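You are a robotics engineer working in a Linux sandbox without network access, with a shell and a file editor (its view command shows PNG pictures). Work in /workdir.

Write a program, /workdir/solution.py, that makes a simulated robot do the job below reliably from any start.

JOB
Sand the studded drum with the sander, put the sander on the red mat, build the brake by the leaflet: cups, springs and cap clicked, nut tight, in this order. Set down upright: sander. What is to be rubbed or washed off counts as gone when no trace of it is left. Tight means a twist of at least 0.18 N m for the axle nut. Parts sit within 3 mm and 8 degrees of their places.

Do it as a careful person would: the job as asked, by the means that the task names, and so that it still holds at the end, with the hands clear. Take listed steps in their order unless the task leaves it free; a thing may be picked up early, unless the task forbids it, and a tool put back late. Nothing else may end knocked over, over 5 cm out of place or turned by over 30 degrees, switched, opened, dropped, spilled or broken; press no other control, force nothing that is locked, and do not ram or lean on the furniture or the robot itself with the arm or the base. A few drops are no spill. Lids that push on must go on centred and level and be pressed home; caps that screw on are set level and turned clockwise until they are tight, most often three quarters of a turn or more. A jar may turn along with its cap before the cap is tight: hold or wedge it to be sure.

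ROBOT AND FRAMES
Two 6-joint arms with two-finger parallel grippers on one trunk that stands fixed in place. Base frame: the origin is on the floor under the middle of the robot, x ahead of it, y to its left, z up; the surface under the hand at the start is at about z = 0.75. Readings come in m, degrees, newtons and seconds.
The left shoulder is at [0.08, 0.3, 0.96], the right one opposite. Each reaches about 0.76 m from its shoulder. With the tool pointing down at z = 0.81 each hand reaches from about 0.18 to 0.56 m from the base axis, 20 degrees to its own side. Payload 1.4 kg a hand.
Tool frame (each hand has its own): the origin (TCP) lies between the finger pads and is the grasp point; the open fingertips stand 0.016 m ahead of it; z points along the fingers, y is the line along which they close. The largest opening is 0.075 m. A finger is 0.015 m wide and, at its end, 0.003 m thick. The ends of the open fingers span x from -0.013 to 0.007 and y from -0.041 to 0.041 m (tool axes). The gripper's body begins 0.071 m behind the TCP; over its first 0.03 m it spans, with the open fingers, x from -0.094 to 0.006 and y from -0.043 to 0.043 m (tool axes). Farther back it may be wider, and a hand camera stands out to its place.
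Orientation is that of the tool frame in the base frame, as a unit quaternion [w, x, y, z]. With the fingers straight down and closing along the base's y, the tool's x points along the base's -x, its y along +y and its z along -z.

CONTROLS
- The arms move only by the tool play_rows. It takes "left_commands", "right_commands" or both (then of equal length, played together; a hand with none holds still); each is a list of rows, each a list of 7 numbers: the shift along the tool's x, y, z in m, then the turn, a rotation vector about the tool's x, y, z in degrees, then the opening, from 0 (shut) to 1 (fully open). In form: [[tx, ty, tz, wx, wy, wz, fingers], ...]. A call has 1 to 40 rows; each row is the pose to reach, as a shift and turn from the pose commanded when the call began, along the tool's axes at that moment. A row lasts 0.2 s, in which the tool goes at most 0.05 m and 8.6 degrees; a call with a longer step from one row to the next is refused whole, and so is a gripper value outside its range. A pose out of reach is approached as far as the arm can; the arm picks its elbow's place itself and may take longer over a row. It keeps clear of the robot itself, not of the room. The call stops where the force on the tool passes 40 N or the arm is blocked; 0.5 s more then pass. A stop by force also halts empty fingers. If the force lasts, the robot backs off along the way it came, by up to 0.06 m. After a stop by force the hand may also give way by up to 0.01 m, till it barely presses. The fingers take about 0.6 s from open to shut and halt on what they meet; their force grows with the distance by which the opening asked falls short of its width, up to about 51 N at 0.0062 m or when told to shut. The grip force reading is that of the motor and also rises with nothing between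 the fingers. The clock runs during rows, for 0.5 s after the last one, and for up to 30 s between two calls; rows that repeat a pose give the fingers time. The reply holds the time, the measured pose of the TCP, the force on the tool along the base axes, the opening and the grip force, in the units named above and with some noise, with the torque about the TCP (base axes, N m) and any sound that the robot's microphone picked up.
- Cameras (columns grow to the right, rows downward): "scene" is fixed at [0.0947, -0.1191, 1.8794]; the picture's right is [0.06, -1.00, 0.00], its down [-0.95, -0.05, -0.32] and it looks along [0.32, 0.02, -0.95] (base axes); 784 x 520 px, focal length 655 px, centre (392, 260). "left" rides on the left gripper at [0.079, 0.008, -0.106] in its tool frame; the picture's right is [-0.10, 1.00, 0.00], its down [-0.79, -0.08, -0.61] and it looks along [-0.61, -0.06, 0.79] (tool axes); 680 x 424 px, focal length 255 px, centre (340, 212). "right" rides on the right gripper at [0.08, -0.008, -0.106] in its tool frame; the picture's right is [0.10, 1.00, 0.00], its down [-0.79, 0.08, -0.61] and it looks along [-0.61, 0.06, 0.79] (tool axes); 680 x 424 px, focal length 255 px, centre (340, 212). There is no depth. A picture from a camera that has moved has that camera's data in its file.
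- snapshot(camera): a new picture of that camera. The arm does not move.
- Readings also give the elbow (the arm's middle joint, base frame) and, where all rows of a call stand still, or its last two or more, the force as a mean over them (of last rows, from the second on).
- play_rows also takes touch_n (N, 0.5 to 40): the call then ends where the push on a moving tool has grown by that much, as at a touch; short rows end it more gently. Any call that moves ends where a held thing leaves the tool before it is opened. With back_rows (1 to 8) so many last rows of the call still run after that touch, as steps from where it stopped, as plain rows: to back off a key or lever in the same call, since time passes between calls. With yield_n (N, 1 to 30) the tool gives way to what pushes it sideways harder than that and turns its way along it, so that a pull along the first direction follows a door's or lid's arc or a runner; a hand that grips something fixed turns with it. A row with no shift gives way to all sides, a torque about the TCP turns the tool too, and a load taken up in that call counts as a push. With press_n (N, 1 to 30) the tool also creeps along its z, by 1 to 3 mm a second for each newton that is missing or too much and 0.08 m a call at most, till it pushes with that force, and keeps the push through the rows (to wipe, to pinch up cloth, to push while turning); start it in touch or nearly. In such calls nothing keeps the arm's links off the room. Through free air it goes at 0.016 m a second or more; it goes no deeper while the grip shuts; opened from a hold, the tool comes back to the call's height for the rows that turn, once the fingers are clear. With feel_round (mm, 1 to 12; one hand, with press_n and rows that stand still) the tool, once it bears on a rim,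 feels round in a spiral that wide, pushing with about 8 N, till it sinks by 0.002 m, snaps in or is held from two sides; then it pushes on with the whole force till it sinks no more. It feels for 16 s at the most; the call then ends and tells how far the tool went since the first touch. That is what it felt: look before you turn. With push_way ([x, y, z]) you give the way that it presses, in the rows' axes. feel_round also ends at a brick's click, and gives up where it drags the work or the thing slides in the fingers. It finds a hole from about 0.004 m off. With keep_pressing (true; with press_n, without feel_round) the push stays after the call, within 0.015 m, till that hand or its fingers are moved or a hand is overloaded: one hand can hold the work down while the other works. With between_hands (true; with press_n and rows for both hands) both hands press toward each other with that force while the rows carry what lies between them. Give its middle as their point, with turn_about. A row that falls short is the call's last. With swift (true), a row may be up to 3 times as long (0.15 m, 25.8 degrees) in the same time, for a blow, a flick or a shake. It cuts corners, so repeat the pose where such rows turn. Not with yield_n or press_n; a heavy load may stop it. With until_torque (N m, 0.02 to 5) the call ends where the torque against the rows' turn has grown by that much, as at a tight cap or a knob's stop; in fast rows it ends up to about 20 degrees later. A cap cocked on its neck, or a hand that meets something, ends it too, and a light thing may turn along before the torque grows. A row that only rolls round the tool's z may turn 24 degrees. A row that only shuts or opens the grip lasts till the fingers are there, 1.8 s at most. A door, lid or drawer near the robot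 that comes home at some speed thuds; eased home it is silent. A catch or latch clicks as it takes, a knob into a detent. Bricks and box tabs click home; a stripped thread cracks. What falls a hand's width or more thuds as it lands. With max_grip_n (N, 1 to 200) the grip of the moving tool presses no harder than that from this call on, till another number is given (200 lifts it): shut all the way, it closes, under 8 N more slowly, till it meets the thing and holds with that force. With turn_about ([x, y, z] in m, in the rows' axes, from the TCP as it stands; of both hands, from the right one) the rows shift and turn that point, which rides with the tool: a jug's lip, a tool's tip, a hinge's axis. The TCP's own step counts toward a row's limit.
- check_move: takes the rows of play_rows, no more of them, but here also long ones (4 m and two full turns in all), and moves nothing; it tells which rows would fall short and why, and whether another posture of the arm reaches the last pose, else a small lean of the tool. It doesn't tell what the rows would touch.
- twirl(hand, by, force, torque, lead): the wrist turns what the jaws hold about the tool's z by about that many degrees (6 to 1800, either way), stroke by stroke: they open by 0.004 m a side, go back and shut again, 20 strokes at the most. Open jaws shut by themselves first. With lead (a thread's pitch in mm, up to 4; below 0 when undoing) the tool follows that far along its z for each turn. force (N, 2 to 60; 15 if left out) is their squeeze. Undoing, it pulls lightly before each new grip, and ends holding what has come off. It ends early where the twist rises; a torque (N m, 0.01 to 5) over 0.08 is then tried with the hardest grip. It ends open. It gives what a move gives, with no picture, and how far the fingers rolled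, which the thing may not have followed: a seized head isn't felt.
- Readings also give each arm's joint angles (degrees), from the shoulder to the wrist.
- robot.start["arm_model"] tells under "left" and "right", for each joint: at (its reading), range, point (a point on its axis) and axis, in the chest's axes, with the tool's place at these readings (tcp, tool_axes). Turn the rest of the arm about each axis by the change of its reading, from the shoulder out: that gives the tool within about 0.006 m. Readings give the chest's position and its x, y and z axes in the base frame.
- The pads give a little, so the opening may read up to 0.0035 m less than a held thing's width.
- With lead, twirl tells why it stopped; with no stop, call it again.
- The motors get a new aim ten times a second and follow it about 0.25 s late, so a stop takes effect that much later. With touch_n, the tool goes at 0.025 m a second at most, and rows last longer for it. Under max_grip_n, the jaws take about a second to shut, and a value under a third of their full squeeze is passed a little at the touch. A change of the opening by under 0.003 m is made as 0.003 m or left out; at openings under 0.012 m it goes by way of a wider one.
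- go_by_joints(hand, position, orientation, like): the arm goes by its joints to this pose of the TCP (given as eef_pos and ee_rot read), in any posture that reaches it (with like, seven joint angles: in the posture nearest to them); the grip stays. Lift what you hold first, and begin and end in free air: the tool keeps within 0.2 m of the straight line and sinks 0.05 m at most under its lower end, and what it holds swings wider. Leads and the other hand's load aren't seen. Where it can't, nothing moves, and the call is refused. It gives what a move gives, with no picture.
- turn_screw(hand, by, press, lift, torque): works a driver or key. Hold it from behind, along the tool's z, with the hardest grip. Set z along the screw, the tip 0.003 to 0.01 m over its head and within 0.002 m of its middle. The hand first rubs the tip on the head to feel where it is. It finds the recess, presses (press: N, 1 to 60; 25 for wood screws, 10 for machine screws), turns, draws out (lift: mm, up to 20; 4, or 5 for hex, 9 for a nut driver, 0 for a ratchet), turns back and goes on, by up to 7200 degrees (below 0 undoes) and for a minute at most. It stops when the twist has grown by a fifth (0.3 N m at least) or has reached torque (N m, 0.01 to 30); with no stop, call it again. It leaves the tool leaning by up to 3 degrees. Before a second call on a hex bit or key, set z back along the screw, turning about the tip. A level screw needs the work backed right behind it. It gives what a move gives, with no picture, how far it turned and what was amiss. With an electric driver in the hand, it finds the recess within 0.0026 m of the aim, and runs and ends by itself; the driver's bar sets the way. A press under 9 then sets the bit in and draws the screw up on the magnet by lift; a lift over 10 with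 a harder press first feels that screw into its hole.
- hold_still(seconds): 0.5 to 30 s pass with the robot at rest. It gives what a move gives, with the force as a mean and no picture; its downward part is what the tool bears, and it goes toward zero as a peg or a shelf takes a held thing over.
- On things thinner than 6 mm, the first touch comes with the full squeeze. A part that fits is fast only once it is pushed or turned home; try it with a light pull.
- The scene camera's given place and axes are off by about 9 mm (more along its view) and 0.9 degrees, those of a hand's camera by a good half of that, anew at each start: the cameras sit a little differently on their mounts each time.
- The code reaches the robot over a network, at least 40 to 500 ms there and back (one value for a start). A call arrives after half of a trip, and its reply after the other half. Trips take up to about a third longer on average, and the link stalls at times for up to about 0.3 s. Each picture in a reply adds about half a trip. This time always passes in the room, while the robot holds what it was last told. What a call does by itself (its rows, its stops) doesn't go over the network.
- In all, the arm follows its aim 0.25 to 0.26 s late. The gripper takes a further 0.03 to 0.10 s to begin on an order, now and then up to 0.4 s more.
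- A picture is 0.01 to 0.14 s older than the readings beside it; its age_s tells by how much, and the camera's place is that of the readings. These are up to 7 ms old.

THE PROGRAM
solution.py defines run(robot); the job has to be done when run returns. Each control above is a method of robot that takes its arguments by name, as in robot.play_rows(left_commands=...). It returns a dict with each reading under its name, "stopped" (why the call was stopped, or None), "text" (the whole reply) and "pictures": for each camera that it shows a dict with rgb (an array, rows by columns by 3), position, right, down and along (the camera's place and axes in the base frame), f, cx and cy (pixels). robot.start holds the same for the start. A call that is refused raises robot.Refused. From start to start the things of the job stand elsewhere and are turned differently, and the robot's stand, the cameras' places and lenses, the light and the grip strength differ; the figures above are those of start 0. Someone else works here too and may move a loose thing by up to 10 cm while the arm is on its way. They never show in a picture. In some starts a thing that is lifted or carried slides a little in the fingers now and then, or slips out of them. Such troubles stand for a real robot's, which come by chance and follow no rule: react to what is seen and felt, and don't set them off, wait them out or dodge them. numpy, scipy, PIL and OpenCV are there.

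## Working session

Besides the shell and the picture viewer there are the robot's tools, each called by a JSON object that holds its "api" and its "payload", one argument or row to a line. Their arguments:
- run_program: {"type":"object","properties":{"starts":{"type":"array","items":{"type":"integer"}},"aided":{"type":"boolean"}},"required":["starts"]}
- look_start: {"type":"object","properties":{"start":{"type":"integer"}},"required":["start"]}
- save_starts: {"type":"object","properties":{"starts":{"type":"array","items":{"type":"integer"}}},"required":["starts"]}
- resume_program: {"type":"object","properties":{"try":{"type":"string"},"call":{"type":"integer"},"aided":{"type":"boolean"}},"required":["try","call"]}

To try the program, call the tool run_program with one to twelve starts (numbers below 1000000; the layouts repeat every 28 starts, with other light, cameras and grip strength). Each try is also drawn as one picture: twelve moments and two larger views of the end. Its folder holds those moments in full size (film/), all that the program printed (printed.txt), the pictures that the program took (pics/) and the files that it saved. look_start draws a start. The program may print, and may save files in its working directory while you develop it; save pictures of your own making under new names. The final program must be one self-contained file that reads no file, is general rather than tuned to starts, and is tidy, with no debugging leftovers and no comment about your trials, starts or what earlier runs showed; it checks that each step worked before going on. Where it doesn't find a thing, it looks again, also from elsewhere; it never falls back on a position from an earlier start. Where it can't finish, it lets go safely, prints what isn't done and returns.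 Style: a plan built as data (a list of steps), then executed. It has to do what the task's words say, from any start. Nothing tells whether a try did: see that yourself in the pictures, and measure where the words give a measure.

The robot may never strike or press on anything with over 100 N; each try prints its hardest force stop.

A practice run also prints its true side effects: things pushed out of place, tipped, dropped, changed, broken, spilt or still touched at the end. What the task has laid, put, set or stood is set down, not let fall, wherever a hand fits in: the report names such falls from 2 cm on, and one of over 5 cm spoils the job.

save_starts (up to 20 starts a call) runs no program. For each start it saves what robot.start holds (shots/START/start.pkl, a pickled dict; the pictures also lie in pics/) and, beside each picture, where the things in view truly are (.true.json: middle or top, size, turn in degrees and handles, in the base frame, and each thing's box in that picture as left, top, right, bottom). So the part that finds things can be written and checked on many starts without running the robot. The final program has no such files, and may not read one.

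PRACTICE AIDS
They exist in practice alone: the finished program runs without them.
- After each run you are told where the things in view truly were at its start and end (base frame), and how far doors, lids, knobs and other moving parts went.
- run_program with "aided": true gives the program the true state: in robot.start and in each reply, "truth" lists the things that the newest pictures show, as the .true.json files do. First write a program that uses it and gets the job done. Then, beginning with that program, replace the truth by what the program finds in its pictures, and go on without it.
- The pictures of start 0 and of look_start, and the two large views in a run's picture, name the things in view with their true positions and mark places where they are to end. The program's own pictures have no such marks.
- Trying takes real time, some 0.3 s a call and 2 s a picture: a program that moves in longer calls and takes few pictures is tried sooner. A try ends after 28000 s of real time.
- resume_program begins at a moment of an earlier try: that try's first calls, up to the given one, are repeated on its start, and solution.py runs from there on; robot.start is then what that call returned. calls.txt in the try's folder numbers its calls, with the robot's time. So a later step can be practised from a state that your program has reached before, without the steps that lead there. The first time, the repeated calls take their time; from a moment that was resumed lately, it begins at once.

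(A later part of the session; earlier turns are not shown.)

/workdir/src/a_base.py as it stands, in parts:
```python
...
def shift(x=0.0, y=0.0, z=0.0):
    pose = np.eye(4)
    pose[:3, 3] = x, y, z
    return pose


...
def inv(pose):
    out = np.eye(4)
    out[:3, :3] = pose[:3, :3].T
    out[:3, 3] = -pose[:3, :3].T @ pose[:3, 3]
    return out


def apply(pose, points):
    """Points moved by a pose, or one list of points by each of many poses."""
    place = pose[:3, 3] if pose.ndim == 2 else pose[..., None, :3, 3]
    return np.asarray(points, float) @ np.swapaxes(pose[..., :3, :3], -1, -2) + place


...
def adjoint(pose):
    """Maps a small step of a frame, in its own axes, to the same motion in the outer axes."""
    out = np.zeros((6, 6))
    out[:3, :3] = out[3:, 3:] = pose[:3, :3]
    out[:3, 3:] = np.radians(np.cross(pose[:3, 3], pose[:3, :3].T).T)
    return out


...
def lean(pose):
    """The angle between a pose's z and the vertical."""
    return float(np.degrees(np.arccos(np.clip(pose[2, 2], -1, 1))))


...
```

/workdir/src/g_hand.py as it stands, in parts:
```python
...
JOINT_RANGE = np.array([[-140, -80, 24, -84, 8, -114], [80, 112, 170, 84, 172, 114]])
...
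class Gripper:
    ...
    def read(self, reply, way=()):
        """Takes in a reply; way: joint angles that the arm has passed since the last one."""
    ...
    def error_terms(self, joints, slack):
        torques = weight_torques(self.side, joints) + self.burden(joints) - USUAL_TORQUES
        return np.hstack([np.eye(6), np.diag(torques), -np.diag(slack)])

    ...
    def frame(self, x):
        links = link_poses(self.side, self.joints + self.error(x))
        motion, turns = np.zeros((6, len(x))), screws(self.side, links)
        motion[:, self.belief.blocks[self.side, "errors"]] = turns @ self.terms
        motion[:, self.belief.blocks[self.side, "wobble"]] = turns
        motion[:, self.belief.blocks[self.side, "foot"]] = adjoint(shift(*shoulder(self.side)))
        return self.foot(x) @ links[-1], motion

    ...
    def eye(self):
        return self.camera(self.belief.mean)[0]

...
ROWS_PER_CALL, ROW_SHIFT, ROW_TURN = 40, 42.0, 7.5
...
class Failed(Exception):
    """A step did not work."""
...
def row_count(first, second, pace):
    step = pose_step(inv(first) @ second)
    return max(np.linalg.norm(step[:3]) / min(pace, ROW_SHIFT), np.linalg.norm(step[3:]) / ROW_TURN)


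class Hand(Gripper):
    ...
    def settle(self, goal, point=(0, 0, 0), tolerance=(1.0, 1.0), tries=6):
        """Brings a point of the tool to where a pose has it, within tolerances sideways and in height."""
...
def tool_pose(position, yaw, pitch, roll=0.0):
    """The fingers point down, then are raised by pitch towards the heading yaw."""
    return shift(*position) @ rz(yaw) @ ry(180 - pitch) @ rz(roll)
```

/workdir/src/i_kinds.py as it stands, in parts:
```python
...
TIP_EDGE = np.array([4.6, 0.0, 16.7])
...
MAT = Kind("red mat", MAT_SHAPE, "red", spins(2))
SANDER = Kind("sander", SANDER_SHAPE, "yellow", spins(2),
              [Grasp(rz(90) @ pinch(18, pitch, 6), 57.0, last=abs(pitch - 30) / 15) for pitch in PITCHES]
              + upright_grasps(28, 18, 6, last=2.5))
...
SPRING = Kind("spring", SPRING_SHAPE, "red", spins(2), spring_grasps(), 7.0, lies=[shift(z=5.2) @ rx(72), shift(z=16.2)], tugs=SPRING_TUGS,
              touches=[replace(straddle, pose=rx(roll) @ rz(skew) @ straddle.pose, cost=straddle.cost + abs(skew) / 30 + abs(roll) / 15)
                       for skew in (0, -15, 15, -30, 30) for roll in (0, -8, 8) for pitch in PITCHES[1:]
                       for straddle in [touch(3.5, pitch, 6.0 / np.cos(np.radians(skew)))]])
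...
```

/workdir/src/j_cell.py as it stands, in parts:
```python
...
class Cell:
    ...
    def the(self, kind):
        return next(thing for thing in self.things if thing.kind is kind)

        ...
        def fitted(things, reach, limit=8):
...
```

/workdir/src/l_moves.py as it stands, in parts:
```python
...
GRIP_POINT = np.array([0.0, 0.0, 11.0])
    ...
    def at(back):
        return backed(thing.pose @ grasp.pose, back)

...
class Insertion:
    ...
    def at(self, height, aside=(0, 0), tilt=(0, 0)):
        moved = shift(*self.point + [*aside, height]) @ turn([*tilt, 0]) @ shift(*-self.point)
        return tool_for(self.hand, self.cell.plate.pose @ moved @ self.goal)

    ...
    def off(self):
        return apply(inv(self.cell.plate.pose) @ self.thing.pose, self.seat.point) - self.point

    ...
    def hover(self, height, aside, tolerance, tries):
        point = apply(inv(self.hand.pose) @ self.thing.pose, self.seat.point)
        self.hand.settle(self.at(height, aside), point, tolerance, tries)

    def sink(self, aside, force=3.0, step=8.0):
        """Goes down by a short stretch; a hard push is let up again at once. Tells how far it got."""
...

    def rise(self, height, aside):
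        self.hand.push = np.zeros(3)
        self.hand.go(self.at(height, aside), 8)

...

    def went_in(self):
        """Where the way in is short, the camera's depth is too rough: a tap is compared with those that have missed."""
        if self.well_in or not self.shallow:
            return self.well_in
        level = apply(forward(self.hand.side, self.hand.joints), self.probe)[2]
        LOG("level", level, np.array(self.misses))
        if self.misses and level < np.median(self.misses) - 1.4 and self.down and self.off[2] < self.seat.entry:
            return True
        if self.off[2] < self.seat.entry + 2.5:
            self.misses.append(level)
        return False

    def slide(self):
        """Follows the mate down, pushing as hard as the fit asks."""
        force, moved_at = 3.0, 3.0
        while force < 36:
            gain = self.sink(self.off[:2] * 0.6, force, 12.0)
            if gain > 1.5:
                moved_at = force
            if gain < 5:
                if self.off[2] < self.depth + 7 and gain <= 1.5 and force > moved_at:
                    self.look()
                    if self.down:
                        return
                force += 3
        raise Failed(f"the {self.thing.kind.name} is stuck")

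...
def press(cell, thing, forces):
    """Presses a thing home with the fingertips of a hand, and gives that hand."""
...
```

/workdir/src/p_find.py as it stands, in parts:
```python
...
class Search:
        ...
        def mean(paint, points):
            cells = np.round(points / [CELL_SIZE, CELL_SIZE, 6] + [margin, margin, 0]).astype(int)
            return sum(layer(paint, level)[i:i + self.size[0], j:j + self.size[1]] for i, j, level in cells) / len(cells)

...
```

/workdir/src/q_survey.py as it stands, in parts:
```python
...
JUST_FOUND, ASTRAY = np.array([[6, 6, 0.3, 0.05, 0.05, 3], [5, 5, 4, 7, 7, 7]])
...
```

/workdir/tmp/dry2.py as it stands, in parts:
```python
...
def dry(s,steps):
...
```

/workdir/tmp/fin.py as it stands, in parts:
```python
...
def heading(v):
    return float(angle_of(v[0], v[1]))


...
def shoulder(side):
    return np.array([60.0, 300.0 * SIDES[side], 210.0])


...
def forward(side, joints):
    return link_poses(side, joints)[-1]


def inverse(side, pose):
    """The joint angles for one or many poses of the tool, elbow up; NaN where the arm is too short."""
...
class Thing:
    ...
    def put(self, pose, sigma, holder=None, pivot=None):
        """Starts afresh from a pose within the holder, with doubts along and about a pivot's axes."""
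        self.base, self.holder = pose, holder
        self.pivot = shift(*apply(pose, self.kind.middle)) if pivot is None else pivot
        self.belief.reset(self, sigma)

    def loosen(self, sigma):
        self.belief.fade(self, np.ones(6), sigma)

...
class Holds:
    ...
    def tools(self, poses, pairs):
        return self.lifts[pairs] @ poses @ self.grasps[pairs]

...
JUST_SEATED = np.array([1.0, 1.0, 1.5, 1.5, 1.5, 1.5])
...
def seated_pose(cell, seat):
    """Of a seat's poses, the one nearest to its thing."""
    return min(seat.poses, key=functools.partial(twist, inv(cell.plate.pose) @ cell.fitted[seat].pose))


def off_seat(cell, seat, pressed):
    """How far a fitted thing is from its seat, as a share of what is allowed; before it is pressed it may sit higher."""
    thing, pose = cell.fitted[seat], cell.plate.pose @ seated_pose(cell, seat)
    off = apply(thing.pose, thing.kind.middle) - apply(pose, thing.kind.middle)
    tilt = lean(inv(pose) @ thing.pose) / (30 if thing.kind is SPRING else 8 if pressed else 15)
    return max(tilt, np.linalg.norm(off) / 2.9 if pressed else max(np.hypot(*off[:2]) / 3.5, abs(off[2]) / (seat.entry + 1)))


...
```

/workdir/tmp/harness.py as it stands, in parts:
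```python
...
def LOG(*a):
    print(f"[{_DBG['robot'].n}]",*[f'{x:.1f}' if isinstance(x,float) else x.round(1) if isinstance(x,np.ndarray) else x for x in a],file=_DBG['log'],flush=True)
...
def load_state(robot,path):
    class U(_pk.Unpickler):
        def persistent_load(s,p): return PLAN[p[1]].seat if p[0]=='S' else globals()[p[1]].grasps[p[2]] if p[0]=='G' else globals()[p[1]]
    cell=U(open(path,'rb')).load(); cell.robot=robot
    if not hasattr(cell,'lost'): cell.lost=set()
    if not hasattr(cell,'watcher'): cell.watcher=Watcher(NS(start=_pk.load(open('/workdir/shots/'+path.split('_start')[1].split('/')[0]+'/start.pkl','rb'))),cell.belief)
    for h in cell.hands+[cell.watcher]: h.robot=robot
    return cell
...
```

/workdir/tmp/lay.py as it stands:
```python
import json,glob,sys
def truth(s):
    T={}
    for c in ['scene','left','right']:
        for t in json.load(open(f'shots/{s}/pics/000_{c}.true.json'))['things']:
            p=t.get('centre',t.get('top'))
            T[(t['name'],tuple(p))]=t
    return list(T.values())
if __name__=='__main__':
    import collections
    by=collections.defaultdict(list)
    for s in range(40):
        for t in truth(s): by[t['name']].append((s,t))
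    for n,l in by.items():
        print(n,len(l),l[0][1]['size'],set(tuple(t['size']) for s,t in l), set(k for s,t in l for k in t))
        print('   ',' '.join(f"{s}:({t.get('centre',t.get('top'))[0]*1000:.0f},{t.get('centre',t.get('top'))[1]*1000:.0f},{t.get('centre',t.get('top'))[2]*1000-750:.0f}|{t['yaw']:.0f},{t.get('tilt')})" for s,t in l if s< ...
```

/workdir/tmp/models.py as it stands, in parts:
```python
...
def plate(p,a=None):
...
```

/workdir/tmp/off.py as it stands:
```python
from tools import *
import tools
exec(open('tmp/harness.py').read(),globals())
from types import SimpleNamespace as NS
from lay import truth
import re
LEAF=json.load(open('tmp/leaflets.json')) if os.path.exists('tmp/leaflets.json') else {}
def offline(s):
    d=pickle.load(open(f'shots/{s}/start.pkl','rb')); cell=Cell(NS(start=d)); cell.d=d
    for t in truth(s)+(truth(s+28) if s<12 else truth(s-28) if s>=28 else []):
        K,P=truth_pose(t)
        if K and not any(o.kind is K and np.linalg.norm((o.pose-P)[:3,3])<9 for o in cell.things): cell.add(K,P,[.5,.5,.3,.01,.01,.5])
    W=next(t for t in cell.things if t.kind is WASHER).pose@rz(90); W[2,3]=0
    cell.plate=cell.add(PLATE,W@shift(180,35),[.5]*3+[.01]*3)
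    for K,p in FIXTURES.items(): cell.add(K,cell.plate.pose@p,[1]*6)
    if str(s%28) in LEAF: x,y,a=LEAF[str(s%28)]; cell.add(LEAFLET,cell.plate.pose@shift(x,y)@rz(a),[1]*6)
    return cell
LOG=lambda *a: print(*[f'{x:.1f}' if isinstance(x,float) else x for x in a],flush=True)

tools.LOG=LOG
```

```bash
cd /workdir && grep -n "ASTRAY\|JUST_FOUND" src/*.py | head; tmp/e <<'E'
sub('e_belief','''    def stepped(self, x''','''    def tell(self, slopes, miss, sigma):
        """Takes in that a linear function of the unknowns is larger than thought by miss, give or take sigma."""
        linked = self.cov @ slopes
        gain = linked / (slopes @ linked + sigma ** 2)
        self.mean, self.cov = self.mean + gain * miss, self.cov - np.outer(gain, linked)

    def stepped(self, x''')
sub('g_hand','''        self.joints = np.delete(start[f"{side}_joint angles"], 2)
        self.slack = np.zeros(6)
''','''        self.slack = np.zeros(6)
''')
sub('g_hand','''        self.read(start)

''','''        self.anchor()
        self.joints = np.delete(start[f"{side}_joint angles"], 2)
        self.read(start)

    def anchor(self):
        """Pictures do not tell how far out things are, all together; the readings are good along the arm's reach."""
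        usual = tool_pose([*shoulder(self.side)[:2] + [480, 0], 80], 0, 35)
        self.joints = inverse(self.side, usual)
        self.terms = self.error_terms(self.joints, self.slack)
        pose, motion = self.frame(self.belief.mean)
        self.belief.tell((adjoint(shift(*-pose[:3, 3])) @ motion)[0], usual[0, 3] - pose[0, 3] + REACH_ERROR[0], REACH_ERROR[1])

''')
sub('g_hand','''WOBBLE = np.array([0.05, 0.04, 0.05, 0.12, 0.12, 0.12])
''','''WOBBLE = np.array([0.05, 0.04, 0.05, 0.12, 0.12, 0.12])
REACH_ERROR = (-3.0, 2.5)   # mean and spread
''')
sub('g_hand','''        for last, aim in zip([self.aim, *aims], aims):
            count = int(row_count(forward(self.side, last), forward(self.side, aim), ROW_SHIFT) / stride) + 1
            rows += list(np.linspace(last, aim, count + 1)[1:])
        for first in range(0, len(rows), ROWS_PER_CALL):
            batch = np.clip(rows[first:first + ROWS_PER_CALL], JOINT_RANGE[0] - 4, JOINT_RANGE[1] + 3)
''','''        for ends in itertools.pairwise([self.aim, *np.clip(aims, JOINT_RANGE[0] - 4, JOINT_RANGE[1] + 3)]):
            for count in itertools.count(2):
                way = np.linspace(*ends, count)
                if all(row_count(*step, ROW_SHIFT) < stride for step in itertools.pairwise(forward(self.side, way))):
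                    break
            rows += list(way[1:])
        for first in range(0, len(rows), ROWS_PER_CALL):
            batch = np.array(rows[first:first + ROWS_PER_CALL])
''')
sub('l_moves','''                self.slide()
        except''','''                self.slide()
            if self.thing.kind is SPRING:   # its hooks have play in their holes
                self.hover(self.off[2], (0, 0), (1.3, 3), 3)
        except''')
sub('l_moves','''def press(cell, thing, forces):
    """Presses a thing home with the fingertips of a hand, and gives that hand."""''','''def press(cell, thing, home, forces):
    """Presses a thing home with the fingertips of a hand, and gives that hand."""''')
sub('l_moves','''    LOG("on", apply(inv(thing.pose) @ hand.pose, TIP_EDGE))
''','''    LOG("on", apply(inv(thing.pose) @ hand.pose, TIP_EDGE))
    if thing.kind is SPRING and hand.clicks == clicks:   # it may lean on its hooks
        hand.settle(shift((home - thing.pose)[:2, 3] @ home[:2, 1] * home[:2, 1]) @ at(-1), TIP_EDGE, (1.3, 4), 3)
        LOG("centred", apply(inv(home) @ hand.pose, TIP_EDGE))
''')
sub('l_moves','''shift((home - thing.pose)[:2, 3] @ home[:2, 1] * home[:2, 1])''','''shift(*(home - thing.pose)[:2, 3] @ home[:2, 1] * home[:2, 1])''')
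sub('r_job','''    centred = np.hypot(*apply(leg.grasp.pose, GRIP_POINT)[:2]) < 9
    if seat.forces and centred and hand''','''    if seat.forces and hand''')
sub('r_job','''            hand = press(cell, thing, seat.forces)''','''            hand = press(cell, thing, cell.plate.pose @ seated_pose(cell, seat), seat.forces)''')
sub('r_job','''    raise Failed(f"the {thing.kind.name} does not go home")''','''    if seat.clicks:
        del cell.fitted[seat]
    raise Failed(f"the {thing.kind.name} does not go home")''')
sub('r_job','''    tilt = lean(inv(pose) @ thing.pose) / (30''','''    if seat.captive:
        return off[2] / 3.5
    tilt = lean(inv(pose) @ thing.pose) / (30''')
sub('r_job','''    thing.loosen(ASTRAY)
    sightings = 0''','''    thing.loosen(ASTRAY * np.eye(6)[2] if seat.captive else ASTRAY)
    sightings = 0''')
sub('r_job','''    if sightings < 2 or off_seat(cell, seat, pressed) >= 1:
''','''    if sightings < 2 and seat.captive:
        thing.put(seated_pose(cell, seat), JUST_SEATED, cell.plate)
    elif sightings < 2 or off_seat(cell, seat, pressed) >= 1:
''')
sub('l_moves','''    spare: float = 5.0    # how far the jaws open to let it go
''','''    spare: float = 5.0    # how far the jaws open to let it go

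    @property
    def captive(self):
        """Once it has slid that far down the spindle, it can only be too high."""
        return self.entry > 30
''')
E
grep -n "def shift" -A8 src/a_base.py; grep -n "def adjoint" -A10 src/a_base.py; grep -n "ASTRAY =" src/*.py; cat tmp/dry2.py | head -60
```

```text
src/q_survey.py:11:JUST_FOUND, ASTRAY = np.array([[6, 6, 0.3, 0.05, 0.05, 3], [5, 5, 4, 7, 7, 7]])
src/q_survey.py:88:    return JUST_FOUND + (kind is SPRING or kind in TIPPED) * np.array([0, 0, 0.3, 3, 3, 0])
src/q_survey.py:97:    thing.put(shift(*place) @ lying(thing.kind, 0), JUST_FOUND)
src/q_survey.py:111:                (merit, kind, pose), doubt = perched, ASTRAY
src/q_survey.py:184:        shoe.put(pose, JUST_FOUND)
src/r_job.py:52:    thing.loosen(ASTRAY)
src/r_job.py:137:        leave_drum(cell, drum, shift(*drum.pose[:2, 3]) @ rz(heading(drum.pose[:3, 0])), None, JUST_FOUND)
26:def shift(x=0.0, y=0.0, z=0.0):
27-    pose = np.eye(4)
28-    pose[:3, 3] = x, y, z
29-    return pose
30-
31-
32-def turn(rotvec):
33-    pose = np.eye(4)
34-    pose[:3, :3] = Rotation.from_rotvec(rotvec, degrees=True).as_matrix()
83:def adjoint(pose):
84-    """Maps a small step of a frame, in its own axes, to the same motion in the outer axes."""
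85-    out = np.zeros((6, 6))
86-    out[:3, :3] = out[3:, 3:] = pose[:3, :3]
87-    out[:3, 3:] = np.radians(np.cross(pose[:3, 3], pose[:3, :3].T).T)
88-    return out
89-
90-
91-def angle_of(x, y):
92-    return np.degrees(np.arctan2(y, x))
93-
src/q_survey.py:11:JUST_FOUND, ASTRAY = np.array([[6, 6, 0.3, 0.05, 0.05, 3], [5, 5, 4, 7, 7, 7]])
"""kinematic dry run of the whole plan: python tmp/dry2.py starts [first step] [v]"""
from off import *
import traceback
V='v' in sys.argv; MSG=[]
def L(*a):
    if a and a[0]=='route': MSG.append(f"{a[2]:.0f}"+"'"*((len(a)-6)//2))
    if a and a[0] in('carry plan','spanner','choose'): MSG.append(f"{a[0][:2]}{a[1]:.1f}"+(str(a[2][:2].round())+str(a[4]) if a[0][1]=='a' else ''))
    if V and a[0] not in('y','sink','turn','bear','slide'): LOG(*a)
tools.LOG=L; tools.TT=lambda t:''; tools.WHERE=lambda:''
def rest(h,aim):
    q=h.joints.copy()
    for _ in range(12): q=aim-h.ahead-h.bias+h.burden(q)/STIFFNESS
    h.joints=q; h.terms=h.error_terms(q,h.slack); h.aim=aim; h.reply={'stopped':None}
def play(h,aims,jaws=None,**o):
    if jaws is not None:
        h.jaws=float(np.clip(jaws,0,75)); fr=sys._getframe(1).f_locals
        h.opening=(21 if 'nut' in fr else getattr(fr['grasp'],'width',9.2)-1) if jaws==0 and ('grasp' in fr or 'nut' in fr) else h.jaws
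    if sys._getframe(1).f_code.co_name=='bear_down': h.clicks+=1
    if 'until_torque' in o: h.torque=np.array([0,0,h.torque[2]+.3]); next(t for t in CELL.things if t.kind is NUT).base[2,3]=142
    rest(h,aims[-1])
Hand.play=play; Hand.read=lambda h,r,way=(): Gripper.read(h,r,way) if 'left_opening' in r else None; Hand.sync=lambda h:None; Hand.jump=lambda h,a: rest(h,a); Hand.snapshot=Watcher.snapshot=lambda h:None
Cell.look=lambda *a,**k: True
def rn(cell,hand,drum,angles):
    cell.n=getattr(cell,'n',0)+1; return angles[:8*(cell.n==1)]
tools.rusty_ones=rn
def dry(s,steps):
    global CELL
    CELL=cell=offline(s); cell.robot=NS(hold_still=lambda **k:{}); o=[]; t0=time.time()
    for h in cell.hands: h.go(shift(z=50)@h.pose@ry(-15))
    cell.park_all()
    for k,step in enumerate(PLAN):
        if k==0: continue
        MSG.clear()
        if V: print('--',k,step.words)
        try:
            if k in steps:
                for att in range(4):
                    try: step.do(cell); break
                    except Lost as e:
                        MSG.append('tug'); [cell.back_off(h,40) for h in cell.hands if not h.parked]
                        if att==3: raise
                o.append(f"{k}:"+'/'.join(MSG[:1]+[m for m in MSG if m[0]>'9'])); continue
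            if k>max(steps): break
        except Exception as e:
            o.append(f"{k}:FAIL({str(e)[:45]} {' '.join(f.name for f in traceback.extract_tb(e.__traceback__)[3:6])})")
            if V: traceback.print_exc()
        for h in cell.hands:
            if h.held: h.held.put(shift(0,2000),[1]*6); h.held=None
            h.stays=False; h.push=np.zeros(3); h.weight=0; h.joints=h.aim=h.joints_for(tool_pose([260,SIDES[h.side]*580,220],SIDES[h.side]*55,28)); h.parked=True
        if k==2 and any(t.kind is MAT for t in cell.things): cell.the(SANDER).put(cell.the(MAT).pose@shift(z=5),[1]*6)
        if step.seat and step.seat not in cell.fitted:
            c=[t for t in cell.things if t.kind is step.seat.kind and t not in cell.fitted.values()]
            if c: th=max(c,key=lambda t:t.pose[1,3]>1500); th.put(step.seat.poses[0].copy(),[1]*6,cell.plate); cell.fitted[step.seat]=th
    if __name__=='__main__': print(s,*o,f'{time.time()-t0:.0f}s',__import__('resource').getrusage(0).ru_maxrss//1000,flush=True)
    return cell
if __name__=='__main__':
    for s in eval(sys.argv[1]): dry(s,eval(sys.argv[2]) if len(sys.argv)>2 else range(18))
```

```bash
cd /workdir && python - <<'E'
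import re
s=open('tmp/harness.py').read()
s=s.replace("    if not hasattr(cell,'lost'): cell.lost=set()\n","    if not hasattr(cell,'lost'): cell.lost=set()\n    for h in cell.hands: h.shunned=getattr(h,'shunned',[])\n")
open('tmp/harness.py','w').write(s)
E
cat tmp/off.py | head -30; (OMP_NUM_THREADS=1 python tmp/dry2.py "[20]" "[12]" v 2>&1 | tail -22 | cut -c1-150) & (OMP_NUM_THREADS=1 python tmp/dry2.py "[10]" 2>&1 | tail -3); wait
```

```text
from tools import *
import tools
exec(open('tmp/harness.py').read(),globals())
from types import SimpleNamespace as NS
from lay import truth
import re
LEAF=json.load(open('tmp/leaflets.json')) if os.path.exists('tmp/leaflets.json') else {}
def offline(s):
    d=pickle.load(open(f'shots/{s}/start.pkl','rb')); cell=Cell(NS(start=d)); cell.d=d
    for t in truth(s)+(truth(s+28) if s<12 else truth(s-28) if s>=28 else []):
        K,P=truth_pose(t)
        if K and not any(o.kind is K and np.linalg.norm((o.pose-P)[:3,3])<9 for o in cell.things): cell.add(K,P,[.5,.5,.3,.01,.01,.5])
    W=next(t for t in cell.things if t.kind is WASHER).pose@rz(90); W[2,3]=0
    cell.plate=cell.add(PLATE,W@shift(180,35),[.5]*3+[.01]*3)
    for K,p in FIXTURES.items(): cell.add(K,cell.plate.pose@p,[1]*6)
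    if str(s%28) in LEAF: x,y,a=LEAF[str(s%28)]; cell.add(LEAFLET,cell.plate.pose@shift(x,y)@rz(a),[1]*6)
    return cell
LOG=lambda *a: print(*[f'{x:.1f}' if isinstance(x,float) else x for x in a],flush=True)

tools.LOG=LOG
  File "/workdir/src/r_job.py", line 130, in fit_drum
    bring_drum_near(cell, drum)
    ~~~~~~~~~~~~~~~^^^^^^^^^^^^
  File "/workdir/src/r_job.py", line 117, in bring_drum_near
    goal = lifting_place(cell, drum)
  File "/workdir/src/n_drum.py", line 68, in lifting_place
    raise Failed("there is no place where both hands can lift the drum")
tools.Failed: there is no place where both hands can lift the drum
-- 1 sand the drum
-- 2 put the sander on the red mat
-- 3 set the wheel cylinder in its pocket
-- 4 lay the right shoe on its pins
-- 5 lay the left shoe on its pins
-- 6 click the right cup on
-- 7 click the left cup on
-- 8 click the far spring in
-- 9 click the near spring in
-- 10 slide the inner bearing down the spindle
-- 11 slide the spacer down the spindle
-- 12 lower the drum over the shoes
-- 13 press the outer bearing into the hub
20 12:FAIL(there is no place where both hands can lift t bring_drum_near lifting_place) 1s 252
10 1:0 2:1 3:FAIL(the wheel cylinder does not go in insert run enter) 4:2' 5:0 6:FAIL(the cup does not go in insert run enter) 7:3 8:6' 9:6' 10:0 11:-0 12:ca4.3[ -35. -260.][16 12]/ca4.3[ -35. -260.][16 12]/ca3.5[ -39. -261.][16 12] 13:2 14:1 15:-0 16:sp0.4/sp0.4 17:ch1.6/ch1.6/tug 64s 281
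```

```bash
cd /workdir && cat > tmp/t9.py <<'E'
import sys; sys.argv=['x']
from dry2 import *
import dry2
def L(*a):
    if a[0] in('sink','level','route'): print(*[x.round(1) if isinstance(x,np.ndarray) else x for x in a][:6])
tools.LOG=L
c=dry(10,[3])
B=c.belief
for h in c.hands: print(B.mean[B.blocks[h.side,'errors']].round(2),B.mean[B.blocks[h.side,'foot']].round(2), np.sqrt(np.diag(B.cov))[B.blocks[h.side,'errors']][:6].round(2))
E
cd tmp && cd .. && PYTHONDONTWRITEBYTECODE=1 OMP_NUM_THREADS=1 python tmp/t9.py 2>&1 | awk 'NR<12 || NR>60' | cut -c1-170 | head -24
```

```text
route wheel cylinder 1.2381607999537225 4 l8@[637 170   0]:0.4 l8@[551  70  45]:0.8
route wheel cylinder 0.837241791725217 1 l1@[637 170  35]:0.0 l1@[551  70  45]:0.8
sink [0. 0.] 3.0 [-0.   0.   1.2] [ 0.  0. -0.] [-0.6 -0.3 -0.1]
level 47.634164306642155 []
sink [ 0.  -1.5] 3.0 [-0.  -1.5  1.2] [ 0.  0. -0.] [-0.6 -0.3 -0.1]
level 47.64057152514975 [47.6]
sink [0.  1.5] 3.0 [-0.   1.5  1.2] [ 0.  0. -0.] [-0.6 -0.3 -0.1]
level 47.62782192167718 [47.6 47.6]
sink [1.  0.5] 3.0 [1.  0.5 1.2] [ 0.  0. -0.] [-0.6 -0.3 -0.1]
level 47.642857521762664 [47.6 47.6 47.6]
sink [-1.  -0.5] 3.0 [-1.  -0.5  1.2] [ 0.  0. -0.] [-0.6 -0.3 -0.1]
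```

```bash
cd /workdir && sed -i 's/^c=dry/tools.REACH_ERROR=eval(os.environ["RE"])\nc=dry/' tmp/t9.py && for re in "(0,1000)" "(-3,2.5)"; do RE=$re OMP_NUM_THREADS=1 python tmp/t9.py 2>&1 | (sed -n '3p'; ) | cut -c1-170; RE=$re OMP_NUM_THREADS=1 python tmp/t9.py 2>&1 | tail -2; done; cat > tmp/t10.py <<'E'
import sys; sys.argv=['x']
from dry2 import *
c=dry(20,[1]); P=inv(c.plate.pose); print(c.plate.pose[:3,3])
for t in c.things: print(t.kind.name,apply(P,t.pose[:3,3]).round(), round(heading(t.pose[:3,0])))
E
OMP_NUM_THREADS=1 python tmp/t10.py
```

```text
sink [0. 0.] 3.0 [ 0.  -0.   1.2] [-0. -0.  0.] [-0.6 -0.3 -0.1]
[ 0.   -0.   -0.   -0.   -0.   -0.    0.    0.04  0.03  0.6   0.7   0.3   0.16  0.04  0.    0.    0.07  0.06] [ 0.  0.  0.  0. -0.  0.] [1.  0.8 0.8 2.2 1.8 2.2]
[ 0.   -0.   -0.   -0.   -0.   -0.    0.    0.04  0.03  0.6   0.7   0.3   0.16  0.04  0.    0.    0.07  0.06] [ 0.  0.  0.  0. -0.  0.] [1.  0.8 0.8 2.2 1.8 2.2]
sink [0. 0.] 3.0 [-0.   0.   1.2] [ 0.  0. -0.] [-0.6 -0.3 -0.1]
[0.   0.03 0.08 0.37 0.   0.   0.   0.05 0.03 0.6  0.7  0.3  0.16 0.04 0.   0.   0.07 0.06] [-0.31  0.    0.    0.    0.01  0.  ] [1.   0.79 0.72 1.41 1.8  2.2 ]
[0.   0.03 0.08 0.37 0.   0.   0.   0.05 0.03 0.6  0.7  0.3  0.16 0.04 0.   0.   0.07 0.06] [-0.31  0.    0.    0.    0.01  0.  ] [1.   0.79 0.72 1.41 1.8  2.2 ]
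[495. -80.   0.]
sander [  33. -190.   83.] -70
drum [ -14. -255.    0.] 92
wheel cylinder [154. 422.   0.] 163
left shoe [-20. 311.  14.] 9
bearing [ 13. 262.   0.] 14
right shoe [-134.  161.   14.] 126
bearing [-139. -110.    0.] -146
spacer [-128.   69.    0.] 38
washer [-180.  -35.   12.] -90
cup [-170.  398.    0.] 105
cup [-140.  287.    0.] -148
spring [ 65. 143.   5.] 135
spring [100. 200.  16.] -90
nut [ -48. -127.    0.] 17
cap [221. 329.   0.] -67
plate [0. 0. 0.] 0
rack [ 70. 200.   0.] 0
stand [-180.  -35.    0.] 0
leaflet [258.  -3.   0.] -2
```

```bash
cd /workdir && cat > tmp/t10.py <<'E'
import sys; sys.argv=['x']
from dry2 import *
import dry2
c=offline(20); P=inv(c.plate.pose); print('sander',apply(P,c.the(SANDER).pose[:3,3]).round(), [t.kind.name for t in c.things if t.kind is MAT])
o=dry2.offline
def off2(s):
    c=o(s); c.the(SANDER).put(shift(0,2000),[1]*6); return c
dry2.offline=off2; dry2.__name__='__main__'
dry(20,[12])
E
OMP_NUM_THREADS=1 python tmp/t10.py; grep -h "carry plan" runs/*start20/log.txt | head -3; ls -d runs/*start20
```

```text
sander [-184. -217.    0.] []
20 12:ca5.3[-140. -245.][19 12]/ca5.3[-140. -245.][19 12]/ca4.5[-140. -248.][19 12] 4s 382
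runs/007_start20grep: runs/*start20/log.txt: No such file or directory
```

```bash
cd /workdir && tmp/b 17 >/dev/null; tmp/lg 067_30 690 792 "sink|route|took|look|FAILED" 130 | awk 'NR<=12 || NR%4==0' | head -30; echo; tmp/lg 067_35 662 702 "sink|route|took|look|FAILED" 130 | head -30
```

```text
[690] sink [0 2.] 3.0 [-1.2 1.3 68.9] [-0.5 0.2 -0.1] [-0.4 0.7 4.7] T[444,123,144]/26/3 
[691] sink [0 2.] 3.0 [-1.1 1.1 68.5] [-0.6 0.3 -0.1] [-1.1 2.4 6.7] T[444,123,144]/26/3 
[694] sink [1 1.] 3.0 [0.6 0 66.8] [-0.1 -0.1 -0.2] [0.9 0.6 5 ] T[445,121,142]/25/3 
[695] sink [1 1.] 3.0 [0.6 0 66.3] [-0.3 -0.1 -0.1] [-1.1 -0.2 5.9] T[445,121,142]/26/3 
[697] sink [1 3.] 3.0 [1.4 1.8 68.2] [-0.5 -0.3 0 ] [0.4 1.1 6.3] T[446,123,144]/26/3 
[698] sink [1 3.] 3.0 [1.5 2.3 67.7] [-0.7 -0.4 -0.3] [-2.6 -0.4 5.8] T[446,123,144]/25/4 
[703] sink [-1.5 -0.5] 3.0 [0.3 -0.8 67.1] [-0.1 -0.6 -0.2] [-0.8 1 4.5] T[445,120,142]/25/3 
[704] sink [-1.5 -0.5] 3.0 [0.5 -1.1 65 ] [-0.1 -0.6 -0 ] [0.3 1.2 5.4] T[445,120,141]/26/3 
[705] sink [-1.5 -0.5] 3.0 [0.4 -0.8 64.4] [-0.1 -0.7 -0 ] [-0.6 0.9 6 ] T[445,120,140]/26/3 
[707] look l plate:0.66/344 bearing:0.82/187 f0.52 s2.9 
[712] sink [-2 -2.] 3.0 [0.3 -1 65 ] [-0.2 -0.5 0.2] [-0.3 0.7 3.4] T[445,120,140]/26/2 
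[718] sink [0 2.5] 3.0 [0.4 0.8 67.5] [-0.7 -0.4 -0.1] [0.2 -2.5 4.2] T[445,121,143]/25/3 
[733] look l plate:0.66/368 bearing:0.81/187 f0.62 s2.2 
[746] sink [2 0.5] 3.0 [0.6 -1.2 67.7] [-1.1 0.1 -0.1] [2.1 -1.6 2.5] T[446,122,143]/26/4 
[760] sink [-2 -0.5] 3.0 [0.1 -1.1 64.5] [-0.3 -0.7 0.2] [0.1 1.5 6.1] T[445,120,140]/26/4 
[779] sink [-2 0.] 3.0 [-3 0 70.1] [-0.1 0.1 0.1] [1.5 0.2 4 ] T[442,122,145]/26/2 
[788] sink [2.5 0.5] 3.0 [0.9 -0.3 64.7] [-0.3 -0.1 -0 ] [0.2 0.5 6.6] T[445,120,140]/25/3 

[665] look l plate:0.63/382 f0.53 s1.8 
[667] look l plate:0.60/316 f0.83 s4.9 
[669] look s plate:0.33/443 f0.33 s1.7 BAD
[669] route bearing 6.3 129 l1@[588 170 0]:4.5 l1@[379 257 0]:0.3 r9@[379 257 0]:0.1 r9@[542 69 71]:-0.0
[671] look l bearing:0.82/119 f0.81 s0.8 
[673] look l bearing:0.82/115 f0.81 s4.1 
[684] took bearing left off [-0.3 0.3 -3.8 0 0.1 -0 ] opening 40.9 [-2 -0.1 2.2]
[686] look l bearing:0.84/164 f0.77 s1.9 
[686] route bearing 2.4 1 l1@[590 174 19]:0.0 l1@[542 69 71]:2.4
[688] look l plate:0.70/476 bearing:0.83/182 f0.64 s7.8 
[694] look l plate:0.68/458 bearing:0.83/182 f0.69 s6.9 
[699] sink [0 0.] 3.0 [17.9 16.2 70.7] [1.2 -3.5 1.8] [3.9 10.4 11.2] T[565,90,146]/115/5 
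[701] FAILED slide the inner bearing down the spindle the bearing does not go in fit:2895 insert:2860 run:1880 enter:1849
```

```bash
cd /workdir && tmp/e <<'E'
cut('l_moves','    def went_in(self):','    def slide(self):','''    def went_in(self):
        """The camera's depth is rough, so a tap is also compared with those that have missed."""
        if self.well_in:
            return True
        level = apply(forward(self.hand.side, self.hand.joints), self.probe)[2]
        LOG("level", level, np.array(self.misses))
        if self.misses and level < np.median(self.misses) - 1.4 and self.off[2] < self.seat.entry + (not self.shallow):
            if not self.shallow:   # it has wedged at the mouth
                self.sink(self.off[:2], 8.0)
            if self.down or self.well_in:
                return True
        if self.off[2] < self.seat.entry + 2.5 + 2 * (not self.shallow):
            self.misses.append(level)
        return False

''')
sub('n_drum','''    def rise(self, height, aside):
        for hand''','''    def went_in(self):
        return self.well_in

    def rise(self, height, aside):
        for hand''')
E
grep -n "SHOULDER_TOP" src/f_parts.py | head -3; grep -n "def went_in" -A18 src/l_moves.py | tail -5; tmp/b 17 | tail -5; (OMP_NUM_THREADS=1 python tmp/dry2.py "[16]" 2>&1 | tail -1) & (OMP_NUM_THREADS=1 python tmp/dry2.py "[18]" 2>&1 | tail -1); wait
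```

```text
5:DECK, COLLAR_TOP, SHOULDER_TOP, SPINDLE_TOP = 45.3, 70.5, 137.9, 156.4
9:SPINDLE = lathe([(0, DECK, 0), (14, DECK, 1), (14, COLLAR_TOP, 1), (9.93, COLLAR_TOP, 0), (9.93, SHOULDER_TOP - 1, 1),
10:                 (8.93, SHOULDER_TOP, 1), (6.6, SHOULDER_TOP, 0), (6.6, SPINDLE_TOP - 1.5, 1), (5.1, SPINDLE_TOP, 1),
278-
279-    def slide(self):
280-        """Follows the mate down, pushing as hard as the fit asks."""
281-        force, moved_at = 3.0, 3.0
282-        while force < 36:
!! ATTR belief sum 387
16 1:1 2:0 3:FAIL(the wheel cylinder does not go in insert run enter) 4:0 5:0 6:FAIL(the cup does not go in insert run enter) 7:4 8:ch3.0/ch3.0/tug 9:6' 10:-0 11:-0 12:ca4.1[ -50. -245.][16 12]/ca4.1[ -50. -245.][16 12]/ca3.6[ -54. -243.][16 12] 13:1 14:1 15:1 16:sp0.5/sp0.5 17:0 60s 256
18 1:1 2:1 3:FAIL(the wheel cylinder does not go in insert run enter) 4:0 5:0 6:FAIL(the cup does not go in insert run enter) 7:2 8:8' 9:6' 10:0 11:-0 12:ca4.0[ -35. -260.][16 12]/ca4.0[ -35. -260.][16 12]/ca3.7[ -33. -257.][16 14] 13:1 14:1 15:0 16:sp0.4/sp0.4 17:-0 62s 265
```

```bash
cd /workdir && tmp/e <<'E'
cut('l_moves','    def went_in(self):','    def slide(self):','''    def went_in(self):
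        """The camera's depth is rough, so a tap is also compared with those that have missed."""
        if self.well_in or not (self.shallow or self.seat.captive):
            return self.well_in
        level, mouth = apply(forward(self.hand.side, self.hand.joints), self.probe)[2], self.seat.entry + 1.5 * self.seat.captive
        LOG("level", level, np.array(self.misses))
        if self.misses and level < np.median(self.misses) - 1.4 and self.off[2] < mouth:
            if self.seat.captive:   # it has wedged
                self.sink(self.off[:2], 8.0)
            if self.down or self.well_in:
                return True
        if self.off[2] < mouth + 2.5:
            self.misses.append(level)
        return False

''')
E
tmp/b 17 | tail -5
```

```text
!! ATTR belief sum 387
```

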